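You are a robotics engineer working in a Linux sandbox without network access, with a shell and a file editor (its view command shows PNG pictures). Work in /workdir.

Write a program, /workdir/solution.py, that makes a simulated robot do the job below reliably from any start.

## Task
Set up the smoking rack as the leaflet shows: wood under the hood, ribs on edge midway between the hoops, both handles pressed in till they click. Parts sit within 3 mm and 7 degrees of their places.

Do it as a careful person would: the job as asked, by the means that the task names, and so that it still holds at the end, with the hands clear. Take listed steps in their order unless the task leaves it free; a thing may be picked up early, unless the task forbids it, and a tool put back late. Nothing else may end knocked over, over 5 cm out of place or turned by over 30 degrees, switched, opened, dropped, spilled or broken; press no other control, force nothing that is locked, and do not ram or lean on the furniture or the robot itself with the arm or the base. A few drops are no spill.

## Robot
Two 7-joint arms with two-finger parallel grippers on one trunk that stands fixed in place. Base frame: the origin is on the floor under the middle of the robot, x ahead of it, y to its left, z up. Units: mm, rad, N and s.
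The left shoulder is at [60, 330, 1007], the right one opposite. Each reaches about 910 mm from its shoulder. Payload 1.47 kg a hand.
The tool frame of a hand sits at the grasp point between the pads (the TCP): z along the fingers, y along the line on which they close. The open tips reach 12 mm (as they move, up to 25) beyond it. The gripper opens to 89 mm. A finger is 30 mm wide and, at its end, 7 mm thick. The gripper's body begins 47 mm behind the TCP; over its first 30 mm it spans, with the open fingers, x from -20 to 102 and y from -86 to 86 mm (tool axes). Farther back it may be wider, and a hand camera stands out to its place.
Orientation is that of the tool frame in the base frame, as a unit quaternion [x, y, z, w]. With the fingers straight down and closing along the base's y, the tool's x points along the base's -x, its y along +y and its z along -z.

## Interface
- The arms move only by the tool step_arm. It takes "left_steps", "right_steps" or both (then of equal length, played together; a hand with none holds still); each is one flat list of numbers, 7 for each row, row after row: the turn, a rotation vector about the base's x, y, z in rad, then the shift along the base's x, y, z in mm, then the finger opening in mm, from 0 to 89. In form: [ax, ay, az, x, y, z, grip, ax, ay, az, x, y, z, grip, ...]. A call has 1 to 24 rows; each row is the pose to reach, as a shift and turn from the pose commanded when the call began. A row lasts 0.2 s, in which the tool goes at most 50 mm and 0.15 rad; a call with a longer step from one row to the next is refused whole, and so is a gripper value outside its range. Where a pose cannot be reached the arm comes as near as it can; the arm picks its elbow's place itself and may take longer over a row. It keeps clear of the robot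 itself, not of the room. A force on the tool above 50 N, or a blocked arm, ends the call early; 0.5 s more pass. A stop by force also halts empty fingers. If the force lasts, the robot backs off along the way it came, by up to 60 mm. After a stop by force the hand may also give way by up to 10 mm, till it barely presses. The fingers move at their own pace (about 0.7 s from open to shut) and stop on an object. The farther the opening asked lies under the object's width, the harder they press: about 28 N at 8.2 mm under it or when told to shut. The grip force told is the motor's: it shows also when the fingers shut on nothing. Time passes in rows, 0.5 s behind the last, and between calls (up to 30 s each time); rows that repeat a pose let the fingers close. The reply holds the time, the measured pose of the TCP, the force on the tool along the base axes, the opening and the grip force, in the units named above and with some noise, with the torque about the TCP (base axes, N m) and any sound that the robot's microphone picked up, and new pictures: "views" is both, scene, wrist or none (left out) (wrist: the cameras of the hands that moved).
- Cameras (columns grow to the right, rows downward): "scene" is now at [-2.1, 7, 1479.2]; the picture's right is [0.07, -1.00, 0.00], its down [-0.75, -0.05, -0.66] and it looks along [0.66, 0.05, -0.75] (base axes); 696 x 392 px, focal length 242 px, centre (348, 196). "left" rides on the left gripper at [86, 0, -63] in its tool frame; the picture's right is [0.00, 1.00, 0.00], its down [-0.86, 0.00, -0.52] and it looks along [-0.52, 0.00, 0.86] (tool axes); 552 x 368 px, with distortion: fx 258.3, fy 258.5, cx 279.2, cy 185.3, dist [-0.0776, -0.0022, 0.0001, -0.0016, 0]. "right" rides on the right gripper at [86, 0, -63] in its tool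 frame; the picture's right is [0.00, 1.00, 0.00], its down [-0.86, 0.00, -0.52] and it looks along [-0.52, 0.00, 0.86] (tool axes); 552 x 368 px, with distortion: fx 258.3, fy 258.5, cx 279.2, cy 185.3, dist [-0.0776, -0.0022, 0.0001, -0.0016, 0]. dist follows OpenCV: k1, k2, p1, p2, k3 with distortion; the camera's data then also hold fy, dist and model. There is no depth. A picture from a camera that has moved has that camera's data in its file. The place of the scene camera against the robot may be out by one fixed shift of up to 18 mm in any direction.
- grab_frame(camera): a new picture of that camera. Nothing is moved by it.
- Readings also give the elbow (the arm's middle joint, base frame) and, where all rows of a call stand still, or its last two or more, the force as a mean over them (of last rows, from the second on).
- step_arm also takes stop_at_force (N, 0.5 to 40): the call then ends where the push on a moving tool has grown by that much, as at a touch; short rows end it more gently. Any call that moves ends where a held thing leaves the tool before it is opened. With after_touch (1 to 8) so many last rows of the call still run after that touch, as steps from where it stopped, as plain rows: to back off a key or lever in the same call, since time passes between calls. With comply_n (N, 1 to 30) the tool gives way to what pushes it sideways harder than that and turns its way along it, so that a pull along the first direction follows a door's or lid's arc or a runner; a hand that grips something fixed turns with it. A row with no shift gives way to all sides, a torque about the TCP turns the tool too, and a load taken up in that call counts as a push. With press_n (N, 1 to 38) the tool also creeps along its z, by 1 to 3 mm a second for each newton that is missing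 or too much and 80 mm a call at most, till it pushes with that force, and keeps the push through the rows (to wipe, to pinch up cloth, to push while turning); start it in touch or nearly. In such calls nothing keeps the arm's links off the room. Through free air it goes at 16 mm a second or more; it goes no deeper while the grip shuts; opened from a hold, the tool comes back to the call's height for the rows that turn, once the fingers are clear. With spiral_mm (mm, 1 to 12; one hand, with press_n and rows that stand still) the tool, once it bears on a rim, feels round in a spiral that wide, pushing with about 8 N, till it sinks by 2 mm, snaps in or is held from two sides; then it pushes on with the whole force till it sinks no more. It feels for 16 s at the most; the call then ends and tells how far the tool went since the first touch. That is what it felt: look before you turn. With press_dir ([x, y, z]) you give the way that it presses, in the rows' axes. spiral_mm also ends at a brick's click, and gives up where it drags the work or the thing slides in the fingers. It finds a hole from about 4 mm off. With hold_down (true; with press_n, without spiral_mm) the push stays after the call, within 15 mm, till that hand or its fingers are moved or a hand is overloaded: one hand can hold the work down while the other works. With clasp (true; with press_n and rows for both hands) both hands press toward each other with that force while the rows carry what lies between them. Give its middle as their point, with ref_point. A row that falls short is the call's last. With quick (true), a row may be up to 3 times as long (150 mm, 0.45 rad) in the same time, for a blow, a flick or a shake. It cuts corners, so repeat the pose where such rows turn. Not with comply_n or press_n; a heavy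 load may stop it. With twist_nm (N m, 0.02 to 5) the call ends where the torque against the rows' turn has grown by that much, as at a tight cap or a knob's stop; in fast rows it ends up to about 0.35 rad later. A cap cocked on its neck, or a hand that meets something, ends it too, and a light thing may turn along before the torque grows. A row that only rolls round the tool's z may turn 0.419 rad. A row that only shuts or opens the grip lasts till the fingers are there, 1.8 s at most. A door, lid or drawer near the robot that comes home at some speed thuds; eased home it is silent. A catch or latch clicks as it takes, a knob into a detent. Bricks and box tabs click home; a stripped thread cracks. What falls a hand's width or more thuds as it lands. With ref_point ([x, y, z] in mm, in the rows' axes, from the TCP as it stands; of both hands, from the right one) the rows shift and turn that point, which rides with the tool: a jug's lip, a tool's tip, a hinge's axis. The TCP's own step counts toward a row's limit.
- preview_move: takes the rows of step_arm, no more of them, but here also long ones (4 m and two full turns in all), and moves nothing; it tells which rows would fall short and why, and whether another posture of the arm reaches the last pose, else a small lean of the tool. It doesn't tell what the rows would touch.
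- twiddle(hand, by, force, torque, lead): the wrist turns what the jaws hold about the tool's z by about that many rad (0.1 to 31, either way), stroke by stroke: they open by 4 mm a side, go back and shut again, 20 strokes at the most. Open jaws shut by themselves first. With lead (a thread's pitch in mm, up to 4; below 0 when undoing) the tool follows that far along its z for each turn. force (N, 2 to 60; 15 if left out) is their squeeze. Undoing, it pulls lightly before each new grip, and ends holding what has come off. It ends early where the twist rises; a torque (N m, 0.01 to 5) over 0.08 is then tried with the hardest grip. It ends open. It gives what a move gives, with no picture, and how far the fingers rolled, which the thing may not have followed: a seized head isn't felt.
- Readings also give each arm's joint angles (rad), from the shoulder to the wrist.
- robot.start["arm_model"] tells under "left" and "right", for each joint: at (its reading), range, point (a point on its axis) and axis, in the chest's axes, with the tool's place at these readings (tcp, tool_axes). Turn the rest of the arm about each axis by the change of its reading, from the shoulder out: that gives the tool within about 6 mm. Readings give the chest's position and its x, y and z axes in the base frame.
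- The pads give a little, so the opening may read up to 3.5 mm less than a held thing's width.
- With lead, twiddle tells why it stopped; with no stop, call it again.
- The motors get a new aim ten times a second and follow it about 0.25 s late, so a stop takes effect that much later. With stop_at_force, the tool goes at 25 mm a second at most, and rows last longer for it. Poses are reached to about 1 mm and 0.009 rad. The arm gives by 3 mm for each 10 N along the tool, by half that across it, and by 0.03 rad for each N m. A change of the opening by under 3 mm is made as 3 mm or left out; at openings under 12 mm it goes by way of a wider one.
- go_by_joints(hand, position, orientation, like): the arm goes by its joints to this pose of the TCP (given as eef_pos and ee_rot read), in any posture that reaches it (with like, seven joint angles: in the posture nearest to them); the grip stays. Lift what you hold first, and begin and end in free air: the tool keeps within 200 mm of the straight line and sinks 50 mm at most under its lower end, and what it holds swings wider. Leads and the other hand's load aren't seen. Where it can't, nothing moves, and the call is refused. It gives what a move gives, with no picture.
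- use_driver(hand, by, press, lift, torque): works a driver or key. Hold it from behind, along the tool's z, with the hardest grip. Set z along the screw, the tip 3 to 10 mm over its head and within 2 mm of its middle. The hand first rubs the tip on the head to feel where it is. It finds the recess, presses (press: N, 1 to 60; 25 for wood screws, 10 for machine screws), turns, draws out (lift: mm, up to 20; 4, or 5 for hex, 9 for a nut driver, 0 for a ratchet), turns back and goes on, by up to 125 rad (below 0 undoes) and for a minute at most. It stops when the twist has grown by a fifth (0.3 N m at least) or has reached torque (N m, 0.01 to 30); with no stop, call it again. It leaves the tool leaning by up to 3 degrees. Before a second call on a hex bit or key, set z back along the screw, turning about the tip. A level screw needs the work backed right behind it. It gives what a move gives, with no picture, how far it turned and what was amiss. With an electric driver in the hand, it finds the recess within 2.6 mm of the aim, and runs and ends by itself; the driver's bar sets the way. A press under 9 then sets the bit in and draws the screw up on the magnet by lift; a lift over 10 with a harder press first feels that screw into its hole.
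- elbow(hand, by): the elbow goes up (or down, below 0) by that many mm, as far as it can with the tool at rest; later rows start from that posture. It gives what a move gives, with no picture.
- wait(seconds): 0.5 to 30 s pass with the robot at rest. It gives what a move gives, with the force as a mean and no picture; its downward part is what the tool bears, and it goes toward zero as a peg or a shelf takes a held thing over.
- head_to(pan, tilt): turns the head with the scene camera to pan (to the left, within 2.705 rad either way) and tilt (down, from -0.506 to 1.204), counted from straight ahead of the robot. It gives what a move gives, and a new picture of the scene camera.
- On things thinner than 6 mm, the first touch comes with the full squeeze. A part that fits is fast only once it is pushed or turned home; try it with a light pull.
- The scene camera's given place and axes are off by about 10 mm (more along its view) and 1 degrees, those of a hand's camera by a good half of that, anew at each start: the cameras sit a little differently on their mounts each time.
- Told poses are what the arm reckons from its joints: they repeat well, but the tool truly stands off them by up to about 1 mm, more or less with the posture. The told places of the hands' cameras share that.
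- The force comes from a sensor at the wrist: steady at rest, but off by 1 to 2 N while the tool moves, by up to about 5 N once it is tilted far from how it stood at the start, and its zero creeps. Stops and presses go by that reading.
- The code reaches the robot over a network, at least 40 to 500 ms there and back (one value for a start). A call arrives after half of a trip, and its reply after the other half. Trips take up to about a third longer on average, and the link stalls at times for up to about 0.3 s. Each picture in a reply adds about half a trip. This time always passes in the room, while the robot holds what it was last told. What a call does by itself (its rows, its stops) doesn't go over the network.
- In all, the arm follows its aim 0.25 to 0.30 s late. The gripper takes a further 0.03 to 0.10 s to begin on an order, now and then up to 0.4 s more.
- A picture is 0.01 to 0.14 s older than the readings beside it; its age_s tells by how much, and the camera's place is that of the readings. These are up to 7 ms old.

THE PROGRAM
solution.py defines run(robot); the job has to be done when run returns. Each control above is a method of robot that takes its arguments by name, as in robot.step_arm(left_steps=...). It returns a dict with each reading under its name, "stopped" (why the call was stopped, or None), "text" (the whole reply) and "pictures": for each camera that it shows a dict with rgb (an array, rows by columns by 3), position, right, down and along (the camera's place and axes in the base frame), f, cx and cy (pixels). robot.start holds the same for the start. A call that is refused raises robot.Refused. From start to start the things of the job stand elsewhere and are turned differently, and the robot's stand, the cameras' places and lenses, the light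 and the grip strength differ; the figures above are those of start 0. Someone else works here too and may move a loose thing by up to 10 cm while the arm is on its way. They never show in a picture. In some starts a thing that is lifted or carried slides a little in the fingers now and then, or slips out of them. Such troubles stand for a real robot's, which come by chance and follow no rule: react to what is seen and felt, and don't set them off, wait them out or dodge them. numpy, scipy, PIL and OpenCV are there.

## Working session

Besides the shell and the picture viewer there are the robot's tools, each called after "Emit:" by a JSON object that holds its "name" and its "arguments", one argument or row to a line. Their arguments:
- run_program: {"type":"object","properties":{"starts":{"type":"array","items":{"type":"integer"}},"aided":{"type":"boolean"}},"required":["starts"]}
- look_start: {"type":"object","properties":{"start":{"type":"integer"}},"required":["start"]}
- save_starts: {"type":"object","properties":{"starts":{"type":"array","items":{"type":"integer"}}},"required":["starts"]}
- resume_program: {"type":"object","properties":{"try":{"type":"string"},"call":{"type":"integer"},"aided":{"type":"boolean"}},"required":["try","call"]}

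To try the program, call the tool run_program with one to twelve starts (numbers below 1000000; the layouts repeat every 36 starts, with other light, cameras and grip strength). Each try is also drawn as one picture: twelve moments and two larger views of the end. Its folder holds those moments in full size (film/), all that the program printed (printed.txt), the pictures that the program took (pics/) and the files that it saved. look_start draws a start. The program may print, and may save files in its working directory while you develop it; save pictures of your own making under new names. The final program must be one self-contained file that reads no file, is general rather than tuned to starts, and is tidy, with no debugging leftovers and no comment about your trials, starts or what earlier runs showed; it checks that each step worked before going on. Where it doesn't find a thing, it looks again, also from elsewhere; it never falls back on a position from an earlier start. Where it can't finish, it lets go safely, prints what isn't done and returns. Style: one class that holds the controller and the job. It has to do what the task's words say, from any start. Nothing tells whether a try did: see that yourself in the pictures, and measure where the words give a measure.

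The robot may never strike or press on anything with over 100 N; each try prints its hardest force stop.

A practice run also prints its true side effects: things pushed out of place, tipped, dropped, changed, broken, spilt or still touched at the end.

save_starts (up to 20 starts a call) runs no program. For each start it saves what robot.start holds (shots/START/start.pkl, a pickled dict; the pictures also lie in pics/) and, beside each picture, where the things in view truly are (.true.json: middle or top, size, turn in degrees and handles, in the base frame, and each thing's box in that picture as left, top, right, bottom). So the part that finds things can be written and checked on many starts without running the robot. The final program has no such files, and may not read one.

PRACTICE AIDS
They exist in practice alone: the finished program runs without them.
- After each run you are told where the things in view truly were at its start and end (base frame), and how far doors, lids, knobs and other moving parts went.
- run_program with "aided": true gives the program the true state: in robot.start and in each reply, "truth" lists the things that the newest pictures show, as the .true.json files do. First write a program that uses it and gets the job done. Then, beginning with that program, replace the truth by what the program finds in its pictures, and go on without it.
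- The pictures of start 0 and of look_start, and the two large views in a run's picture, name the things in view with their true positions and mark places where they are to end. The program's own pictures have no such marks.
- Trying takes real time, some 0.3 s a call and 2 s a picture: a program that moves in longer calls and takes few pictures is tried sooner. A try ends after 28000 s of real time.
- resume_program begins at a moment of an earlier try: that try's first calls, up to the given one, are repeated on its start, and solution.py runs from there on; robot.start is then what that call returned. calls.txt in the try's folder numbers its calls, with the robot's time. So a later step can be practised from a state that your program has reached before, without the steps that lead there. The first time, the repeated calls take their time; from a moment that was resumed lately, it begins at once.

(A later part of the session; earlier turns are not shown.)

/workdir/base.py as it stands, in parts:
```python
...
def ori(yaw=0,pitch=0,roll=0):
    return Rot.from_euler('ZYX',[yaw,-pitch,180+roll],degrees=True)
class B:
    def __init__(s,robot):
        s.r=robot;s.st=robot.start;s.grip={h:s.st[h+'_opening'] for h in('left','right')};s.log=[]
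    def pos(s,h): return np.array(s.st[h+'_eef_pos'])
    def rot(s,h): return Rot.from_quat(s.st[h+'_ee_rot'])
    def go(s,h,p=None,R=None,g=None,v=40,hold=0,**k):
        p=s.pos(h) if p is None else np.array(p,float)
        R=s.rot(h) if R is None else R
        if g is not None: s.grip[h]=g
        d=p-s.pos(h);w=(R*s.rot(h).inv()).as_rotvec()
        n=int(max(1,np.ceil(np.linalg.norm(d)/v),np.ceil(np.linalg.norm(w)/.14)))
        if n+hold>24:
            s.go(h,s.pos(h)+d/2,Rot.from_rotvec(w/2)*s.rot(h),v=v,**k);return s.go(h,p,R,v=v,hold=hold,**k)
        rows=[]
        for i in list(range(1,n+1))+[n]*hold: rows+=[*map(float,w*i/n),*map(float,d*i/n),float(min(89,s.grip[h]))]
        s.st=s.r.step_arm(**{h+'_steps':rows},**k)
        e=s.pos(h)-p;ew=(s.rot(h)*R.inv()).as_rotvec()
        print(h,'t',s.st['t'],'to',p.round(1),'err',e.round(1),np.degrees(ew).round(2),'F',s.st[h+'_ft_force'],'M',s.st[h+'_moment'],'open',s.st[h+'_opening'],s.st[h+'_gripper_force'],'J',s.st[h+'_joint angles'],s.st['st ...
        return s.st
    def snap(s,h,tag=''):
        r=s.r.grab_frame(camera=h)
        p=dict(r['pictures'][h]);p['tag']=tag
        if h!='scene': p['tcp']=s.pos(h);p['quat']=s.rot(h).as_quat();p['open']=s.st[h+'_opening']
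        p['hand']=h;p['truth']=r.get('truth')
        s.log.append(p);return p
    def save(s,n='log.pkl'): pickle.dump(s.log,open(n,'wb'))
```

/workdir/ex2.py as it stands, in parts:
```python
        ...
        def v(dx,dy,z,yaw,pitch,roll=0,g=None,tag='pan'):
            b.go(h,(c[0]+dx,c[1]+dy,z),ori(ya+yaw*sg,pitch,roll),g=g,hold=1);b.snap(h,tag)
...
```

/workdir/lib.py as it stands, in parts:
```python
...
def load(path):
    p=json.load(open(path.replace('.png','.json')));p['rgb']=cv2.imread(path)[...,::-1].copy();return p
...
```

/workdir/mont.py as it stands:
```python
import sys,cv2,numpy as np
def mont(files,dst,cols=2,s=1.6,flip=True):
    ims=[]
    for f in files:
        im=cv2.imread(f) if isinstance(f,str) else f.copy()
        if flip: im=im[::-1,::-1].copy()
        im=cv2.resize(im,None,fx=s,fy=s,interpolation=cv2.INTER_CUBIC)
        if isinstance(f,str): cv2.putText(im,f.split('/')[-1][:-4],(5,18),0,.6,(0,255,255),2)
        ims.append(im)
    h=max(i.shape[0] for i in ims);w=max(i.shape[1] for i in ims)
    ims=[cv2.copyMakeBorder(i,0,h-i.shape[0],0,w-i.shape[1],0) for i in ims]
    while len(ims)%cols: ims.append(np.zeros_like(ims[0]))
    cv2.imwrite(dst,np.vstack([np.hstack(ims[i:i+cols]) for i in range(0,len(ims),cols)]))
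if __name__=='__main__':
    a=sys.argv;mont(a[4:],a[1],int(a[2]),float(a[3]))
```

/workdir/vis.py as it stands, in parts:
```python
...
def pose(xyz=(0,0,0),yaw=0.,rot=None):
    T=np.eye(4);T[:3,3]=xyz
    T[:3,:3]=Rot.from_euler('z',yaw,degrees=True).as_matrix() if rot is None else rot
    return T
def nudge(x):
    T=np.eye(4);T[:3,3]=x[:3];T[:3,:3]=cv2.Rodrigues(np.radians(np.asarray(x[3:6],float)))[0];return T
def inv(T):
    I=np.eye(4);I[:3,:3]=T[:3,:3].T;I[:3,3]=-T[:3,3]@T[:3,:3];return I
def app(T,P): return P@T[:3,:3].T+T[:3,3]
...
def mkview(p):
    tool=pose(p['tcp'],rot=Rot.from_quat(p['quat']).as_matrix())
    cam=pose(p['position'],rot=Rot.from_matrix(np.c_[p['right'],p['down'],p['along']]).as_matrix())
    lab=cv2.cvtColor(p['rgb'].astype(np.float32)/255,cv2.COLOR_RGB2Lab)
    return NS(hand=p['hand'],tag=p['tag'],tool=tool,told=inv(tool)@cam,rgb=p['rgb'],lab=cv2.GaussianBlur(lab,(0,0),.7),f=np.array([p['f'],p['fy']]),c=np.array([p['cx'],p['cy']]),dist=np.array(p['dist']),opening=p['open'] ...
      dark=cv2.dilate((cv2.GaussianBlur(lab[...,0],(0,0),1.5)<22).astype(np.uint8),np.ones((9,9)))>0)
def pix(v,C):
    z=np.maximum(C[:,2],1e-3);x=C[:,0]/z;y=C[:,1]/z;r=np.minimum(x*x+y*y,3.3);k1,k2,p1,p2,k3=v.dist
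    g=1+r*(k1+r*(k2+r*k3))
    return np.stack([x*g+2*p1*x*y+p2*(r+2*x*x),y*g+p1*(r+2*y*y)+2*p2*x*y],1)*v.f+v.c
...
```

View /workdir/v/a.png

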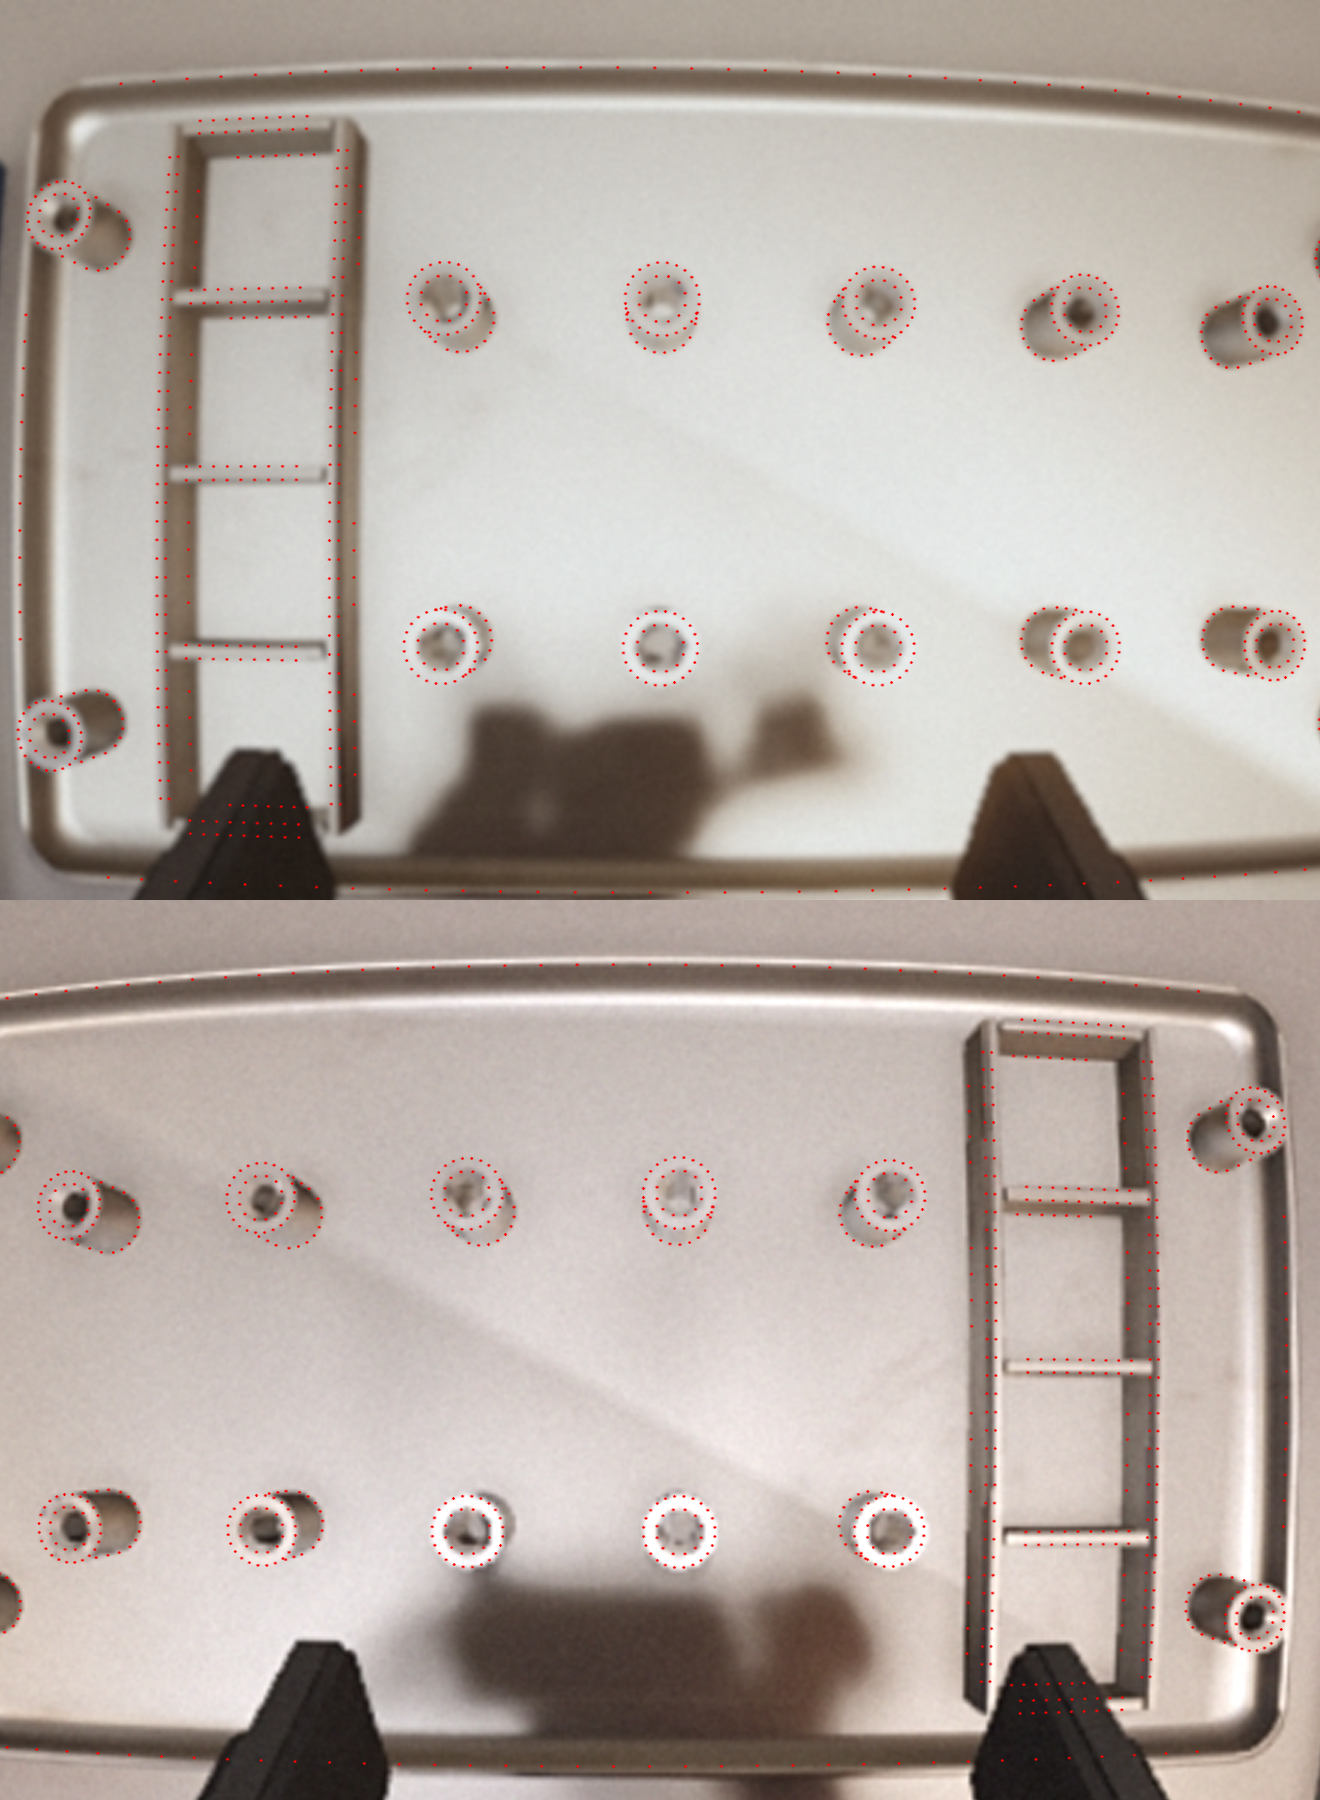

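```bash
cd /workdir; sed -i 's/^G0=.*/G0=dict(pitch=44.6,u0=-62.8,uh=148.1,vh=55.8,ro=7.5,ri=4.8,zf=5.3,lu=-104.5,lw=18.8,lt=1.4,cp=37.6,lz=16.3,rz=16.3,rt=1.4,ru=159.5,rv=88.7,rimz=13)/' geo.py; python geo.py; cat > he.py <<'E'
from vis import *
from scipy.optimize import least_squares
g,V=pickle.load(open('geo.pkl','rb'))
np.set_printoptions(precision=2,suppress=True,linewidth=160)
Q=np.array([[u,v,19.] for u in(-60,60) for v in(-50,50)])
for s in(1,6,12):
  for h in('left','right'):
    W=[v for v in V if v.s==s and v.hand==h]
    for free in (0,1):
      def f(x):
        return np.concatenate([(app(v.tool@v.told@nudge(x[:6])@v.M,Q)-app(v.T@nudge(x[6:12]),Q)).ravel() if not free else
           (app(v.tool@v.told@nudge(x[:6]),app(v.M,Q)*(1+x[12]/100))-app(v.T@nudge(x[6:12]),Q*(1+x[12]/100))).ravel() for v in W]+[x[12:]*1e-3])
      r=least_squares(f,np.zeros(13),loss='soft_l1',f_scale=.5)
      print(s,h,'mount',r.x[:6],'pan',r.x[6:12],'scale%',r.x[12].round(2),'rms',np.sqrt((r.fun[:-1].reshape(len(W),-1)**2).mean(1)))
E
python he.py
```

```text
{'pitch': 44.62, 'u0': -62.91, 'uh': 148.12, 'vh': 55.8, 'ro': 7.58, 'ri': 4.82, 'zf': 5.51, 'lu': -104.64, 'lw': 18.81, 'lt': 1.29, 'cp': 37.56, 'lz': 15.0, 'rz': 16.44, 'rt': 1.44, 'ru': 159.76, 'rv': 88.77, 'rimz': 12.91}
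0 12785 0.59 0.23
1 6194 0.82 0.29
2 3736 0.93 0.19
3 2746 0.82 0.32
4 5831 0.78 0.41
5 3446 0.77 0.33
6 1156 0.92 0.29
7 886 0.96 0.16
8 2511 0.96 0.11
9 816 1.0 0.11
1 left mount [ 1.05 -1.47  3.48  0.5   0.47 -0.33] pan [ 1.1  -0.11 -2.29 -0.15  0.16  0.2 ] scale% 0.0 rms [0.69 0.21 0.14 0.25 0.16 0.28 0.26 0.65]
1 left mount [ 1.06 -0.63  5.02  0.44  0.46 -0.15] pan [ 0.43 -1.52 -0.26 -0.21  0.17  0.02] scale% -1.76 rms [0.18 0.13 0.1  0.05 0.13 0.12 0.09 0.07]
1 right mount [-0.22  0.07 10.21 -0.26 -0.36 -0.36] pan [-0.24  0.63 -1.19 -0.06  0.05  0.06] scale% 0.0 rms [0.65 0.15 0.15 0.22 0.15 0.13 0.39 0.56]
1 right mount [-0.34  0.89 11.49 -0.28 -0.3  -0.47] pan [ 0.42 -0.6   0.68 -0.07  0.01  0.17] scale% -1.62 rms [0.16 0.1  0.08 0.1  0.08 0.08 0.1  0.14]
6 left mount [ 5.56  0.91 -0.14 -0.56  0.73 -0.34] pan [-1.4  -1.35 -1.53 -0.05  0.06  0.59] scale% 0.0 rms [0.87 0.1  0.14 0.14 0.08 0.15 0.32 0.6 ]
6 left mount [ 5.49  1.73  1.47 -0.6   0.72 -0.19] pan [-0.66  0.02  0.38  0.02  0.06  0.44] scale% -1.73 rms [0.21 0.09 0.09 0.13 0.16 0.2  0.23 0.07]
6 right mount [-3.2  -4.61 -2.52 -0.27 -0.41 -0.29] pan [ 1.22 -0.66 -1.02  0.04 -0.15  0.34] scale% 0.0 rms [0.7  0.14 0.12 0.18 0.1  0.17 0.21 0.56]
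6 right mount [-3.33 -3.8  -1.18 -0.3  -0.35 -0.42] pan [ 0.69  0.56  0.75  0.07 -0.1   0.47] scale% -1.54 rms [0.19 0.07 0.2  0.07 0.11 0.06 0.08 0.06]
12 left mount [ 0.47  4.46  2.63 -0.21 -0.31 -0.11] pan [ 2.84  1.85 -1.37 -0.19 -0.05  0.23] scale% 0.0 rms [0.69 0.11 0.11 0.12 0.32 0.25 0.26 0.54]
12 left mount [ 0.44  5.19  3.92 -0.22 -0.32 -0.01] pan [ 0.53  0.18  0.43 -0.22 -0.07  0.12] scale% -1.54 rms [0.1  0.07 0.06 0.18 0.25 0.16 0.15 0.17]
12 right mount [-4.05  1.45 -9.08 -0.52  0.1   0.47] pan [-0.41  0.66 -2.01 -0.12  0.1   0.06] scale% 0.0 rms [0.55 0.12 0.15 0.25 0.09 0.08 0.23 0.67]
12 right mount [-4.08  2.13 -7.61 -0.53  0.16  0.37] pan [ 0.3  -0.35 -0.42 -0.14  0.05  0.17] scale% -1.43 rms [0.13 0.18 0.17 0.09 0.16 0.14 0.06 0.22]
```

```bash
cd /workdir; sed -i "s/^        print(h,'t',s.st/        if s.verbose: print(h,'t',s.st/; s/^class B:/class B:\n    verbose=False/" base.py; cat > ex3.py <<'E'
def run(robot):
    b=B(robot)
    for h,sg in(('left',1),('right',-1)):
        b.st=robot.go_by_joints(hand=h,position=[560,400*sg,980],orientation=list(map(float,ori(0,20).as_quat())),like=[-.9,.3,.8,2.1,-.4,.7,0])
    L,R='left','right'
    b.go(L,(640,150,960),ori(-70,60));b.go(L,(640,-10,900),ori(-90,90),hold=1)
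    b.go(R,(520,-200,1080),ori(0,31));b.go(R,(570,0,1080),ori(0,31),hold=1)
    def shot():
        p=b.snap(R,'grip');p['other']=(b.pos(L),b.rot(L).as_quat(),b.st['left_opening']);print(p['other'],p['tcp'])
    shot()
    b.go(L,g=30,hold=5);shot()
    b.go(L,(620,-10,900),ori(-90,90)*Rot.from_euler('z',-90,degrees=True),hold=1);shot()
    b.go(R,(560,-30,1000),ori(0,31),hold=1);shot()
    b.go(L,(620,-10,900),ori(-90,90)*Rot.from_euler('z',-90,degrees=True),g=89,hold=5);shot()
    b.go(R,(570,0,1100),ori(0,31),hold=1)
    b.go(L,(640,-10,900),ori(-90,90),g=30,hold=1)
    b.go(R,(570,-120,1050),ori(0,31),hold=1)
    b.go(R,(570,-70,960),ori(0,31),hold=1);shot()
    b.save()
E
cat base.py ex3.py > solution.py
```

```text
(no output)
```

Emit:
{"name": "run_program", "arguments": {
  "starts": [1],
  "aided": true
}}

```text
start 1: the program ran to its end; ended at 34 s after 20 calls; force stops 0; side effects: none; picture: runs/006_start1/film.png
truly, at the start (base frame, mm): smoking pan middle [706.0, -5.0, 749.0], turned -90.0 degrees; hickory chunk middle [547.0, -99.0, 754.0], turned 147.0 degrees; hickory chunk middle [572.0, -267.0, 764.0], turned -136.0 degrees; hickory chunk middle [578.0, -384.0, 764.0], turned -84.0 degrees; hickory chunk middle [617.0, -491.0, 754.0], turned -173.0 degrees; smoke hood middle [589.0, 292.0, 768.0], turned -1.0 degrees; wire hoop middle [708.0, 187.0, 775.0], turned -91.0 degrees; wire hoop middle [709.0, 223.0, 775.0], turned -91.0 degrees; wire hoop middle [709.0, 259.0, 775.0], turned -91.0 degrees; wire hoop middle [710.0, 295.0, 775.0], turned -91.0 degrees; wire hoop middle [710.0, 331.0, 775.0], turned -91.0 degrees; rib portion middle [733.0, -203.0, 779.0], turned -89.0 degrees; rib portion middle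 [698.0, -298.0, 779.0], turned -91.0 degrees; rib portion middle [697.0, -360.0, 779.0], turned -93.0 degrees; rib portion middle [696.0, -422.0, 779.0], turned -95.0 degrees; carrying handle middle [711.0, 373.0, 794.0], turned -91.0 degrees
truly, at the end (base frame, mm): smoking pan middle [706.0, -5.0, 749.0], turned -90.0 degrees; hickory chunk middle [547.0, -99.0, 754.0], turned 147.0 degrees; hickory chunk middle [572.0, -267.0, 764.0], turned -136.0 degrees; hickory chunk middle [578.0, -384.0, 764.0], turned -84.0 degrees; hickory chunk middle [617.0, -491.0, 754.0], turned -173.0 degrees; smoke hood middle [589.0, 292.0, 768.0], turned -1.0 degrees; wire hoop middle [708.0, 187.0, 775.0], turned -91.0 degrees; wire hoop middle [709.0, 223.0, 775.0], turned -91.0 degrees; wire hoop middle [709.0, 259.0, 775.0], turned -91.0 degrees; rib portion middle [733.0, -203.0, 779.0], turned -89.0 degrees; rib portion middle [698.0, -298.0, 779.0], turned -91.0 degrees; rib portion middle [697.0, -360.0, 779.0], turned -93.0 degrees; rib portion middle [696.0, -422.0, 779.0], turned -95.0 degrees; carrying handle middle [711.0, 373.0, 794.0], turned -91.0 degrees; carrying handle middle [711.0, 417.0, 794.0], turned -91.0 degrees; smoking leaflet middle [979.0, -3.0, 873.0], turned -98.0 degrees
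(array([639.2,  -9.5, 899.4]), array([ 0.50199849, -0.4989985 ,  0.4989985 ,  0.4999985 ]), 88.7) [5.7100e+02 4.0000e-01 1.0803e+03]
(array([639.3,  -9.4, 899.5]), array([ 0.50199849, -0.4989985 ,  0.4989985 ,  0.4999985 ]), 30.1) [ 570.9   -0.  1080.2]
(array([619.8, -10.7, 899.8]), array([0.70910389, 0.00100015, 0.        , 0.70510331]), 30.1) [ 570.9   -0.  1080.2]
(array([619.9, -10.8, 899.8]), array([0.70810587, 0.00100015, 0.        , 0.70610557]), 30.1) [559.4 -30.  999.1]
(array([619.9,  -9.6, 900. ]), array([0.70710607, 0.00100015, 0.00100015, 0.70710607]), 88.7) [559.5 -29.8 999.4]
(array([640.2, -10.4, 900.2]), array([-0.498999,  0.500999, -0.498999, -0.500999]), 30.1) [569.9 -69.6 959.2]
```

```bash
cd /workdir; python - <<'E'
from vis import *
from mont import mont
L=pickle.load(open('runs/006_start1/log.pkl','rb'))
out=[]
for k,ax,off in((0,1,15),(1,1,15),(5,1,15),(2,0,None),(3,0,None),(4,0,None)):
    p=L[k];v=mkview(p);cam=v.tool@v.told@nudge([-0.34,0.89,11.49,-0.28,-0.3,-0.47])
    T=pose(p['other'][0],rot=Rot.from_quat(p['other'][1]).as_matrix());M=inv(cam)@T;eye=inv(M)[:3,3]
    s=2.6;A,Z=np.meshgrid(np.arange(-110,130,1/s),np.arange(-170,50,1/s))
    if k==5: s=7.8;A,Z=np.meshgrid(np.arange(-40,40,1/s),np.arange(-40,33,1/s))
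    if off is None: off=np.sign(eye[1])*(p['other'][2]/2+7)
    P=np.stack([A*0+off,A,Z],-1) if ax else np.stack([A,A*0+off,Z],-1)
    m=pix(v,app(M,P.reshape(-1,3))).reshape(*A.shape,2).astype(np.float32)
    im=cv2.remap((255*(v.rgb[...,::-1]/255)**.55).astype(np.uint8),m,None,cv2.INTER_CUBIC)
    st=10 if k==5 else 20
    for a in range(-100,130,st):
        x=int((a-A[0,0])*s);cv2.putText(im,str(a),(x,12),0,.35,(0,0,255))
        for z in range(-160,50,st): cv2.circle(im,(x,int((z-Z[0,0])*s)),1,(0,255,0),-1)
    for z in range(-160,50,st): cv2.putText(im,str(z),(0,int((z-Z[0,0])*s)),0,.35,(0,0,255))
    out.append(im);print(eye.round())
mont(out,'v/a.png',3,1,False)
E
```

```text
[268.  31. -10.]
[267.  31. -10.]
[146.  31.  59.]
[-10. 267. -12.]
[-22. 186.  19.]
[-21. 186.  21.]
```

View /workdir/v/a.png

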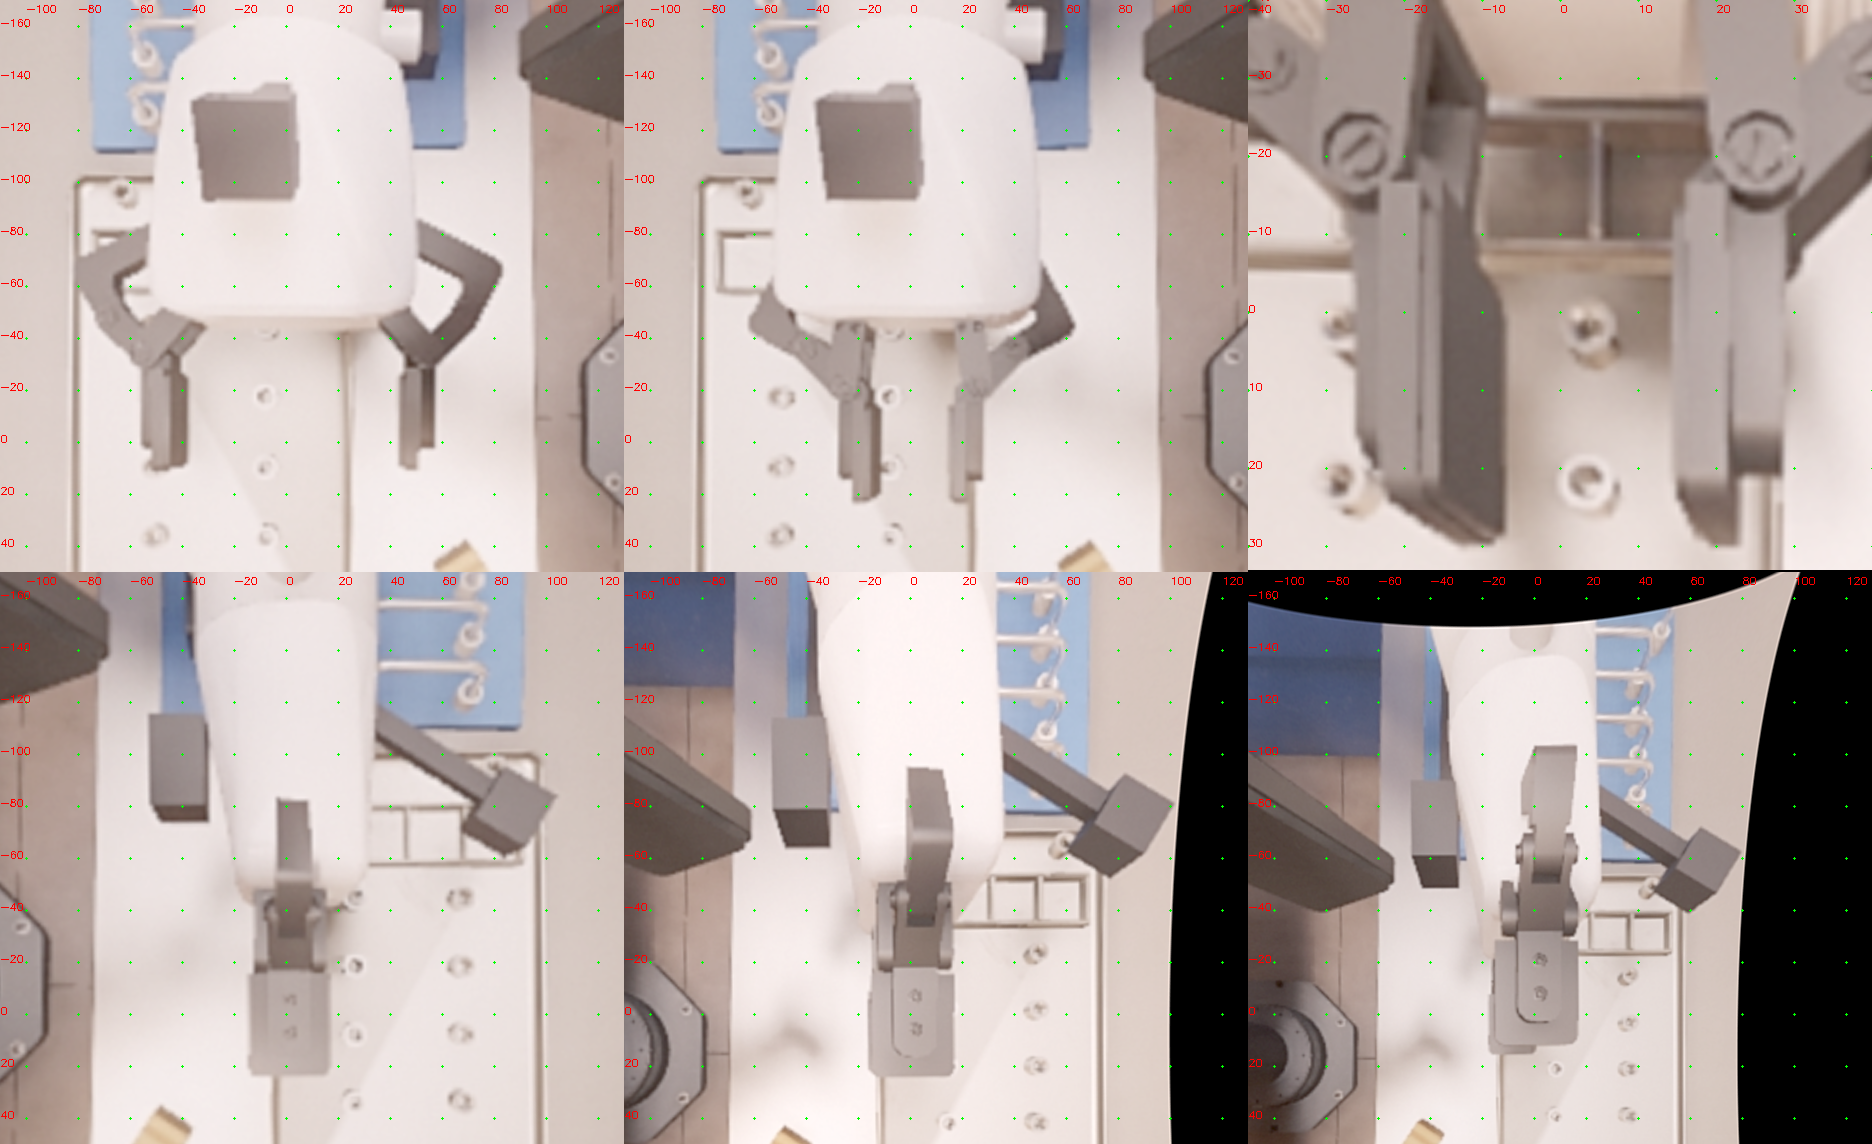

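```bash
cd /workdir; cat > ex4.py <<'E'
def tip(o): return np.sqrt(55**2-(o/2-9)**2)-30
def run(robot):
    b=B(robot)
    T=robot.start['truth'];T=T['things'] if isinstance(T,dict) else T
    get=lambda n:[t for t in T if t['name']==n]
    pan=get('smoking pan')[0];c=np.array(pan['centre'],float);ya=pan['yaw']+90
    Rp=Rot.from_euler('z',ya,degrees=True)
    at=lambda x,y,z:np.r_[c[:2],0]+Rp.apply([x,y,z])
    for h,sg in(('left',1),('right',-1)):
        b.st=robot.go_by_joints(hand=h,position=[560,400*sg,980],orientation=list(map(float,ori(0,20).as_quat())),like=[-.9,.3,.8,2.1,-.4,.7,0])
    def exact(h,p,R,**k):
        b.go(h,p,R,hold=1,**k)
        if np.linalg.norm(b.pos(h)-p)>.3: b.go(h,p,R,hold=1)
    def say(h,s): print(s,b.pos(h),b.st[h+'_ft_force'],b.st[h+'_opening'],b.st[h+'_gripper_force'],b.st['stopped'],[(k,v) for k,v in b.st.items() if 'sound' in k or 'hear' in k])
    def xfer(h,name,src,syaw,dst,dyaw,w,a,hz,pitch,lift,force=4,extra=3,gap=12,sq=9,rel=8):
        def tcp(c,yaw):
            R=ori(yaw,pitch);return np.array(c)+Rot.from_euler('z',yaw,degrees=True).apply([a,0,hz])-R.apply([0,0,tip(w)]),R
        p,R=tcp(src,syaw);U=np.array([0,0,1.])
        b.go(h,[*b.pos(h)[:2],900]);b.go(h,[*p[:2],900],R,g=w+gap);exact(h,p+U*45,R);b.snap(h,name+' pre')
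        exact(h,p,R,v=20);b.snap(h,name+' at')
        b.go(h,g=max(0,w-sq),hold=3);say(h,name+' grip');b.snap(h,name+' grip')
        b.go(h,p+U*25,R,v=10,hold=2);say(h,name+' up');b.snap(h,name+' up')
        b.go(h,[*p[:2],p[2]+90],R)
        q,R=tcp(dst,dyaw);b.go(h,[*q[:2],p[2]+90],R,v=30);exact(h,q+U*lift,R);say(h,name+' hover');b.snap(h,name+' hover')
        b.go(h,q-U*extra,R,v=3,stop_at_force=force);say(h,name+' down dz %.1f'%(b.pos(h)[2]-q[2]));b.snap(h,name+' down')
        if force>10: print(b.st['text'])
        b.go(h,g=w+rel,hold=3);say(h,name+' open')
        b.go(h,b.pos(h)+U*50,R,v=20,hold=1);b.snap(h,name+' after')
    ch=get('hickory chunk')[0]
    xfer('right','chunk',[*ch['centre'][:2],754.5],(ch['yaw']+45)%90-45,at(55.5,103,760),ya,29,6,4,30,20)
    b.go('right',(560,-300,900),ori(0,20))
    hd=get('smoke hood')[0]
    xfer('left','hood',[*hd['centre'][:2],768.5],hd['yaw']-90,at(0,103,764),ya,49,5,2,25,38)
    H=get('wire hoop')
    for i,(y,a,p) in enumerate(((-26,20,30),(18,20,15),(62,0,15))):
        t=H[i];xfer('left','hoop',[*t['centre'][:2],775],t['yaw']+90,at(0,y,770.5),ya,6.5,a,12,p,20)
    b.go('left',(560,300,900),ori(0,20))
    t=get('rib portion')[0]
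    xfer('right','rib',t['centre'],t['yaw']+90,at(0,-4,774.5),ya,24,0,19,15,55,rel=3)
    b.go('right',(560,-300,900),ori(0,20))
    t=get('carrying handle')[0]
    xfer('left','handle',t['centre'],t['yaw']+90,at(0,146,789.5),ya,16,10,26,15,20,force=38,extra=14)
    b.save()
E
cat base.py ex4.py > solution.py
```

```text
(no output)
```

Emit:
{"name": "run_program", "arguments": {
  "starts": [1],
  "aided": true
}}

```text
start 1: the program ran to its end; ended at 190 s after 159 calls; force stops 0; side effects: none; picture: runs/007_start1/film.png
truly, at the start (base frame, mm): smoking pan middle [706.0, -5.0, 749.0], turned -90.0 degrees; hickory chunk middle [547.0, -99.0, 754.0], turned 147.0 degrees; hickory chunk middle [572.0, -267.0, 764.0], turned -136.0 degrees; hickory chunk middle [578.0, -384.0, 764.0], turned -84.0 degrees; hickory chunk middle [617.0, -491.0, 754.0], turned -173.0 degrees; smoke hood middle [589.0, 292.0, 768.0], turned -1.0 degrees; wire hoop middle [708.0, 187.0, 775.0], turned -91.0 degrees; wire hoop middle [709.0, 223.0, 775.0], turned -91.0 degrees; wire hoop middle [709.0, 259.0, 775.0], turned -91.0 degrees; wire hoop middle [710.0, 295.0, 775.0], turned -91.0 degrees; wire hoop middle [710.0, 331.0, 775.0], turned -91.0 degrees; rib portion middle [733.0, -203.0, 779.0], turned -89.0 degrees; rib portion middle [698.0, -298.0, 779.0], turned -91.0 degrees; rib portion middle [697.0, -360.0, 779.0], turned -93.0 degrees; rib portion middle [696.0, -422.0, 779.0], turned -95.0 degrees; carrying handle middle [711.0, 373.0, 794.0], turned -91.0 degrees
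truly, at the end (base frame, mm): smoking pan middle [706.0, -5.0, 749.0], turned -90.0 degrees; hickory chunk middle [572.0, -267.0, 764.0], turned -136.0 degrees; hickory chunk middle [578.0, -384.0, 764.0], turned -84.0 degrees; hickory chunk middle [617.0, -491.0, 754.0], turned -173.0 degrees; smoke hood middle [706.0, 99.0, 763.0], turned 90.0 degrees; wire hoop middle [707.0, -34.0, 777.0], turned -90.0 degrees; wire hoop middle [706.0, 15.0, 775.0], turned -90.0 degrees; wire hoop middle [706.0, 57.0, 778.0], turned -90.0 degrees; wire hoop middle [709.0, 295.0, 775.0], turned -91.0 degrees; wire hoop middle [710.0, 331.0, 775.0], turned -91.0 degrees; rib portion middle [706.0, -9.0, 774.0], turned -90.0 degrees; rib portion middle [698.0, -298.0, 779.0], turned -91.0 degrees; rib portion middle [697.0, -360.0, 779.0], turned -93.0 degrees; rib portion middle [696.0, -422.0, 779.0], turned -95.0 degrees; carrying handle middle [706.0, 141.0, 790.0], turned -90.0 degrees; carrying handle middle [711.0, 417.0, 794.0], turned -91.0 degrees
3] 5.9 27.3 None []
hoop hover [719.2  12.8 827.2] [-0.2, -0.1, -0.1] 5.9 27.4 None []
hoop down dz 5.3 [720.2  12.5 811.7] [1.2, -0.5, -1.3] 5.9 27.4 stopped in row 8 (left hand): the force on the tool changed by as much as was asked; the commanded pose now lies on the row's line, as far along as the tool got []
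hoop open [719.4  13.6 812.6] [-0.3, 0.3, 0.2] 14.9 0.0 None []
hoop grip [702.8 259.  810.5] [0.2, 0.2, -0.1] 5.9 27.5 None []
hoop up [702.2 259.2 836.1] [0.0, -0.1, -0.6] 5.9 26.8 None []
hoop hover [699.8  57.1 827. ] [-0.2, -0.2, -0.1] 5.9 26.8 None []
hoop down dz 9.6 [700.3  57.2 816. ] [0.6, 0.0, 0.0] 5.9 26.9 stopped in row 6 (left hand): the force on the tool changed by as much as was asked; the commanded pose now lies on the row's line, as far along as the tool got []
hoop open [700.3  57.1 816. ] [0.0, 0.4, 0.4] 14.9 0.1 None []
rib grip [ 726.9 -202.9  822.9] [-0.8, 0.0, -1.1] 22.3 27.1 None []
rib up [ 726.4 -203.3  846.7] [-0.1, 0.5, -1.6] 22.3 27.0 None []
rib hover [700.1  -9.  872.9] [-0.4, 0.3, -2.0] 22.3 27.0 None []
rib down dz 0.3 [700.   -9.4 817.9] [-0.1, 0.7, 0.0] 22.3 27.1 stopped in row 20 (right hand): the force on the tool changed by as much as was asked; the commanded pose now lies on the row's line, as far along as the tool got []
rib open [699.   -9.3 817.8] [-0.2, 0.7, -0.1] 27.3 0.2 None []
handle grip [714.6 373.1 843.7] [-0.5, 0.2, 0.4] 16.1 18.7 None []
handle up [714.6 372.9 869.3] [-0.2, 0.0, -0.7] 16.1 18.4 None []
handle hover [709.5 140.4 859.6] [-0.1, 0.3, -0.4] 16.1 18.5 None []
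handle down dz -0.5 [711.6 140.4 839.1] [-3.2, 0.5, 14.7] 16.1 19.6 None []
t: 185.5
left_eef_pos: [711.6, 140.4, 839.1]
left_ee_rot: [0.99, 0.002, 0.138, 0.004]
left_ft_force: [-3.2, 0.5, 14.7]
left_moment: [0.1, 0.07, 0.03]
left_opening: 16.1
left_gripper_force: 19.6
left_joint angles: [0.496, 0.682, -0.243, 1.562, 0.12, 0.651, 0.243]
left_elbow: [262.9, 235.0, 1202.0]
right_eef_pos: [560.0, -300.2, 900.1]
right_ee_rot: [0.985, 0.0, 0.175, -0.003]
right_ft_force: [0.4, 0.4, -0.7]
right_moment: [-0.04, 0.02, -0.01]
right_opening: 27.3
right_gripper_force: 0.1
right_joint angles: [-0.864, 0.0, 0.927, 2.379, -0.037, 0.412, 0.094]
right_elbow: [112.0, -327.1, 1299.9]
left joints allow a turn about the tool's z of: [3.84, -3.316]
chest position: [-0.5, -0.1, 1007.0]
chest axes: [[1.0, 0.0, 0.0004], [0.0, 1.0, 0.0], [-0.0004, 0.0, 1.0]]
head pan, tilt: [-0.058, 0.831]
handle open [711.4 140.8 839.3] [0.2, -0.1, 0.2] 23.6 0.2 None []
```

```bash
cd /workdir; head -15 runs/007_start1/printed.txt | cut -c1-130; python - <<'E'
import pickle,cv2
from mont import mont
L=pickle.load(open('runs/007_start1/log.pkl','rb'))
ims=[]
for p in L:
    if p['tag'].split()[1] in('pre','up','hover','after'):
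        im=p['rgb'][...,::-1][:,90:470].copy();cv2.putText(im,p['tag'],(5,15),0,.5,(0,255,255));ims.append(im)
mont(ims[:8]+ims[20:],'v/a.png',4,1.15,False);mont(ims[8:20],'v/b.png',4,1.25,False)
E
```

```text
chunk grip [541.5 -94.8 780.7] [-0.1, 0.7, 2.1] 28.8 23.0 None []
chunk up [541.1 -96.8 804. ] [-0.1, 0.2, -0.8] 28.8 22.7 None []
chunk hover [754.9  98.8 805.4] [0.4, -0.1, -0.4] 28.8 22.3 None []
chunk down dz 0.5 [755.4  98.  785.9] [0.1, 1.0, 0.1] 28.8 23.1 stopped in row 8 (right hand): the force on the tool changed by as
chunk open [755.4  98.  785.9] [0.0, 0.9, -0.6] 36.9 0.1 None []
hood grip [588.7 296.1 791.1] [-0.1, 0.0, 0.5] 49.3 24.0 None []
hood up [589.5 297.  816. ] [0.1, 0.0, -1.3] 49.3 24.3 None []
hood hover [702.4  98.2 824.5] [0.1, -0.1, -1.0] 49.3 24.4 None []
hood down dz 10.9 [701.6  98.1 797.5] [0.2, 0.2, -1.3] 49.3 24.2 stopped in row 12 (left hand): the force on the tool changed by a
hood open [701.7  98.  797.6] [0.1, 0.1, 0.1] 56.4 0.0 None []
hoop grip [715.5 186.8 807.7] [-0.2, 0.1, 0.3] 5.9 26.8 None []
hoop up [715.9 186.9 833.8] [-0.4, 0.3, 0.0] 5.9 27.1 None []
hoop hover [713.9 -30.4 824. ] [0.1, 0.1, -0.3] 5.9 27.4 None []
hoop down dz 8.8 [714.1 -31.3 812.7] [1.0, -0.6, -0.4] 5.9 27.4 stopped in row 6 (left hand): the force on the tool changed by as 
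hoop open [712.9 -31.2 812.7] [0.0, -0.2, 0.1] 14.9 0.1 None []
```

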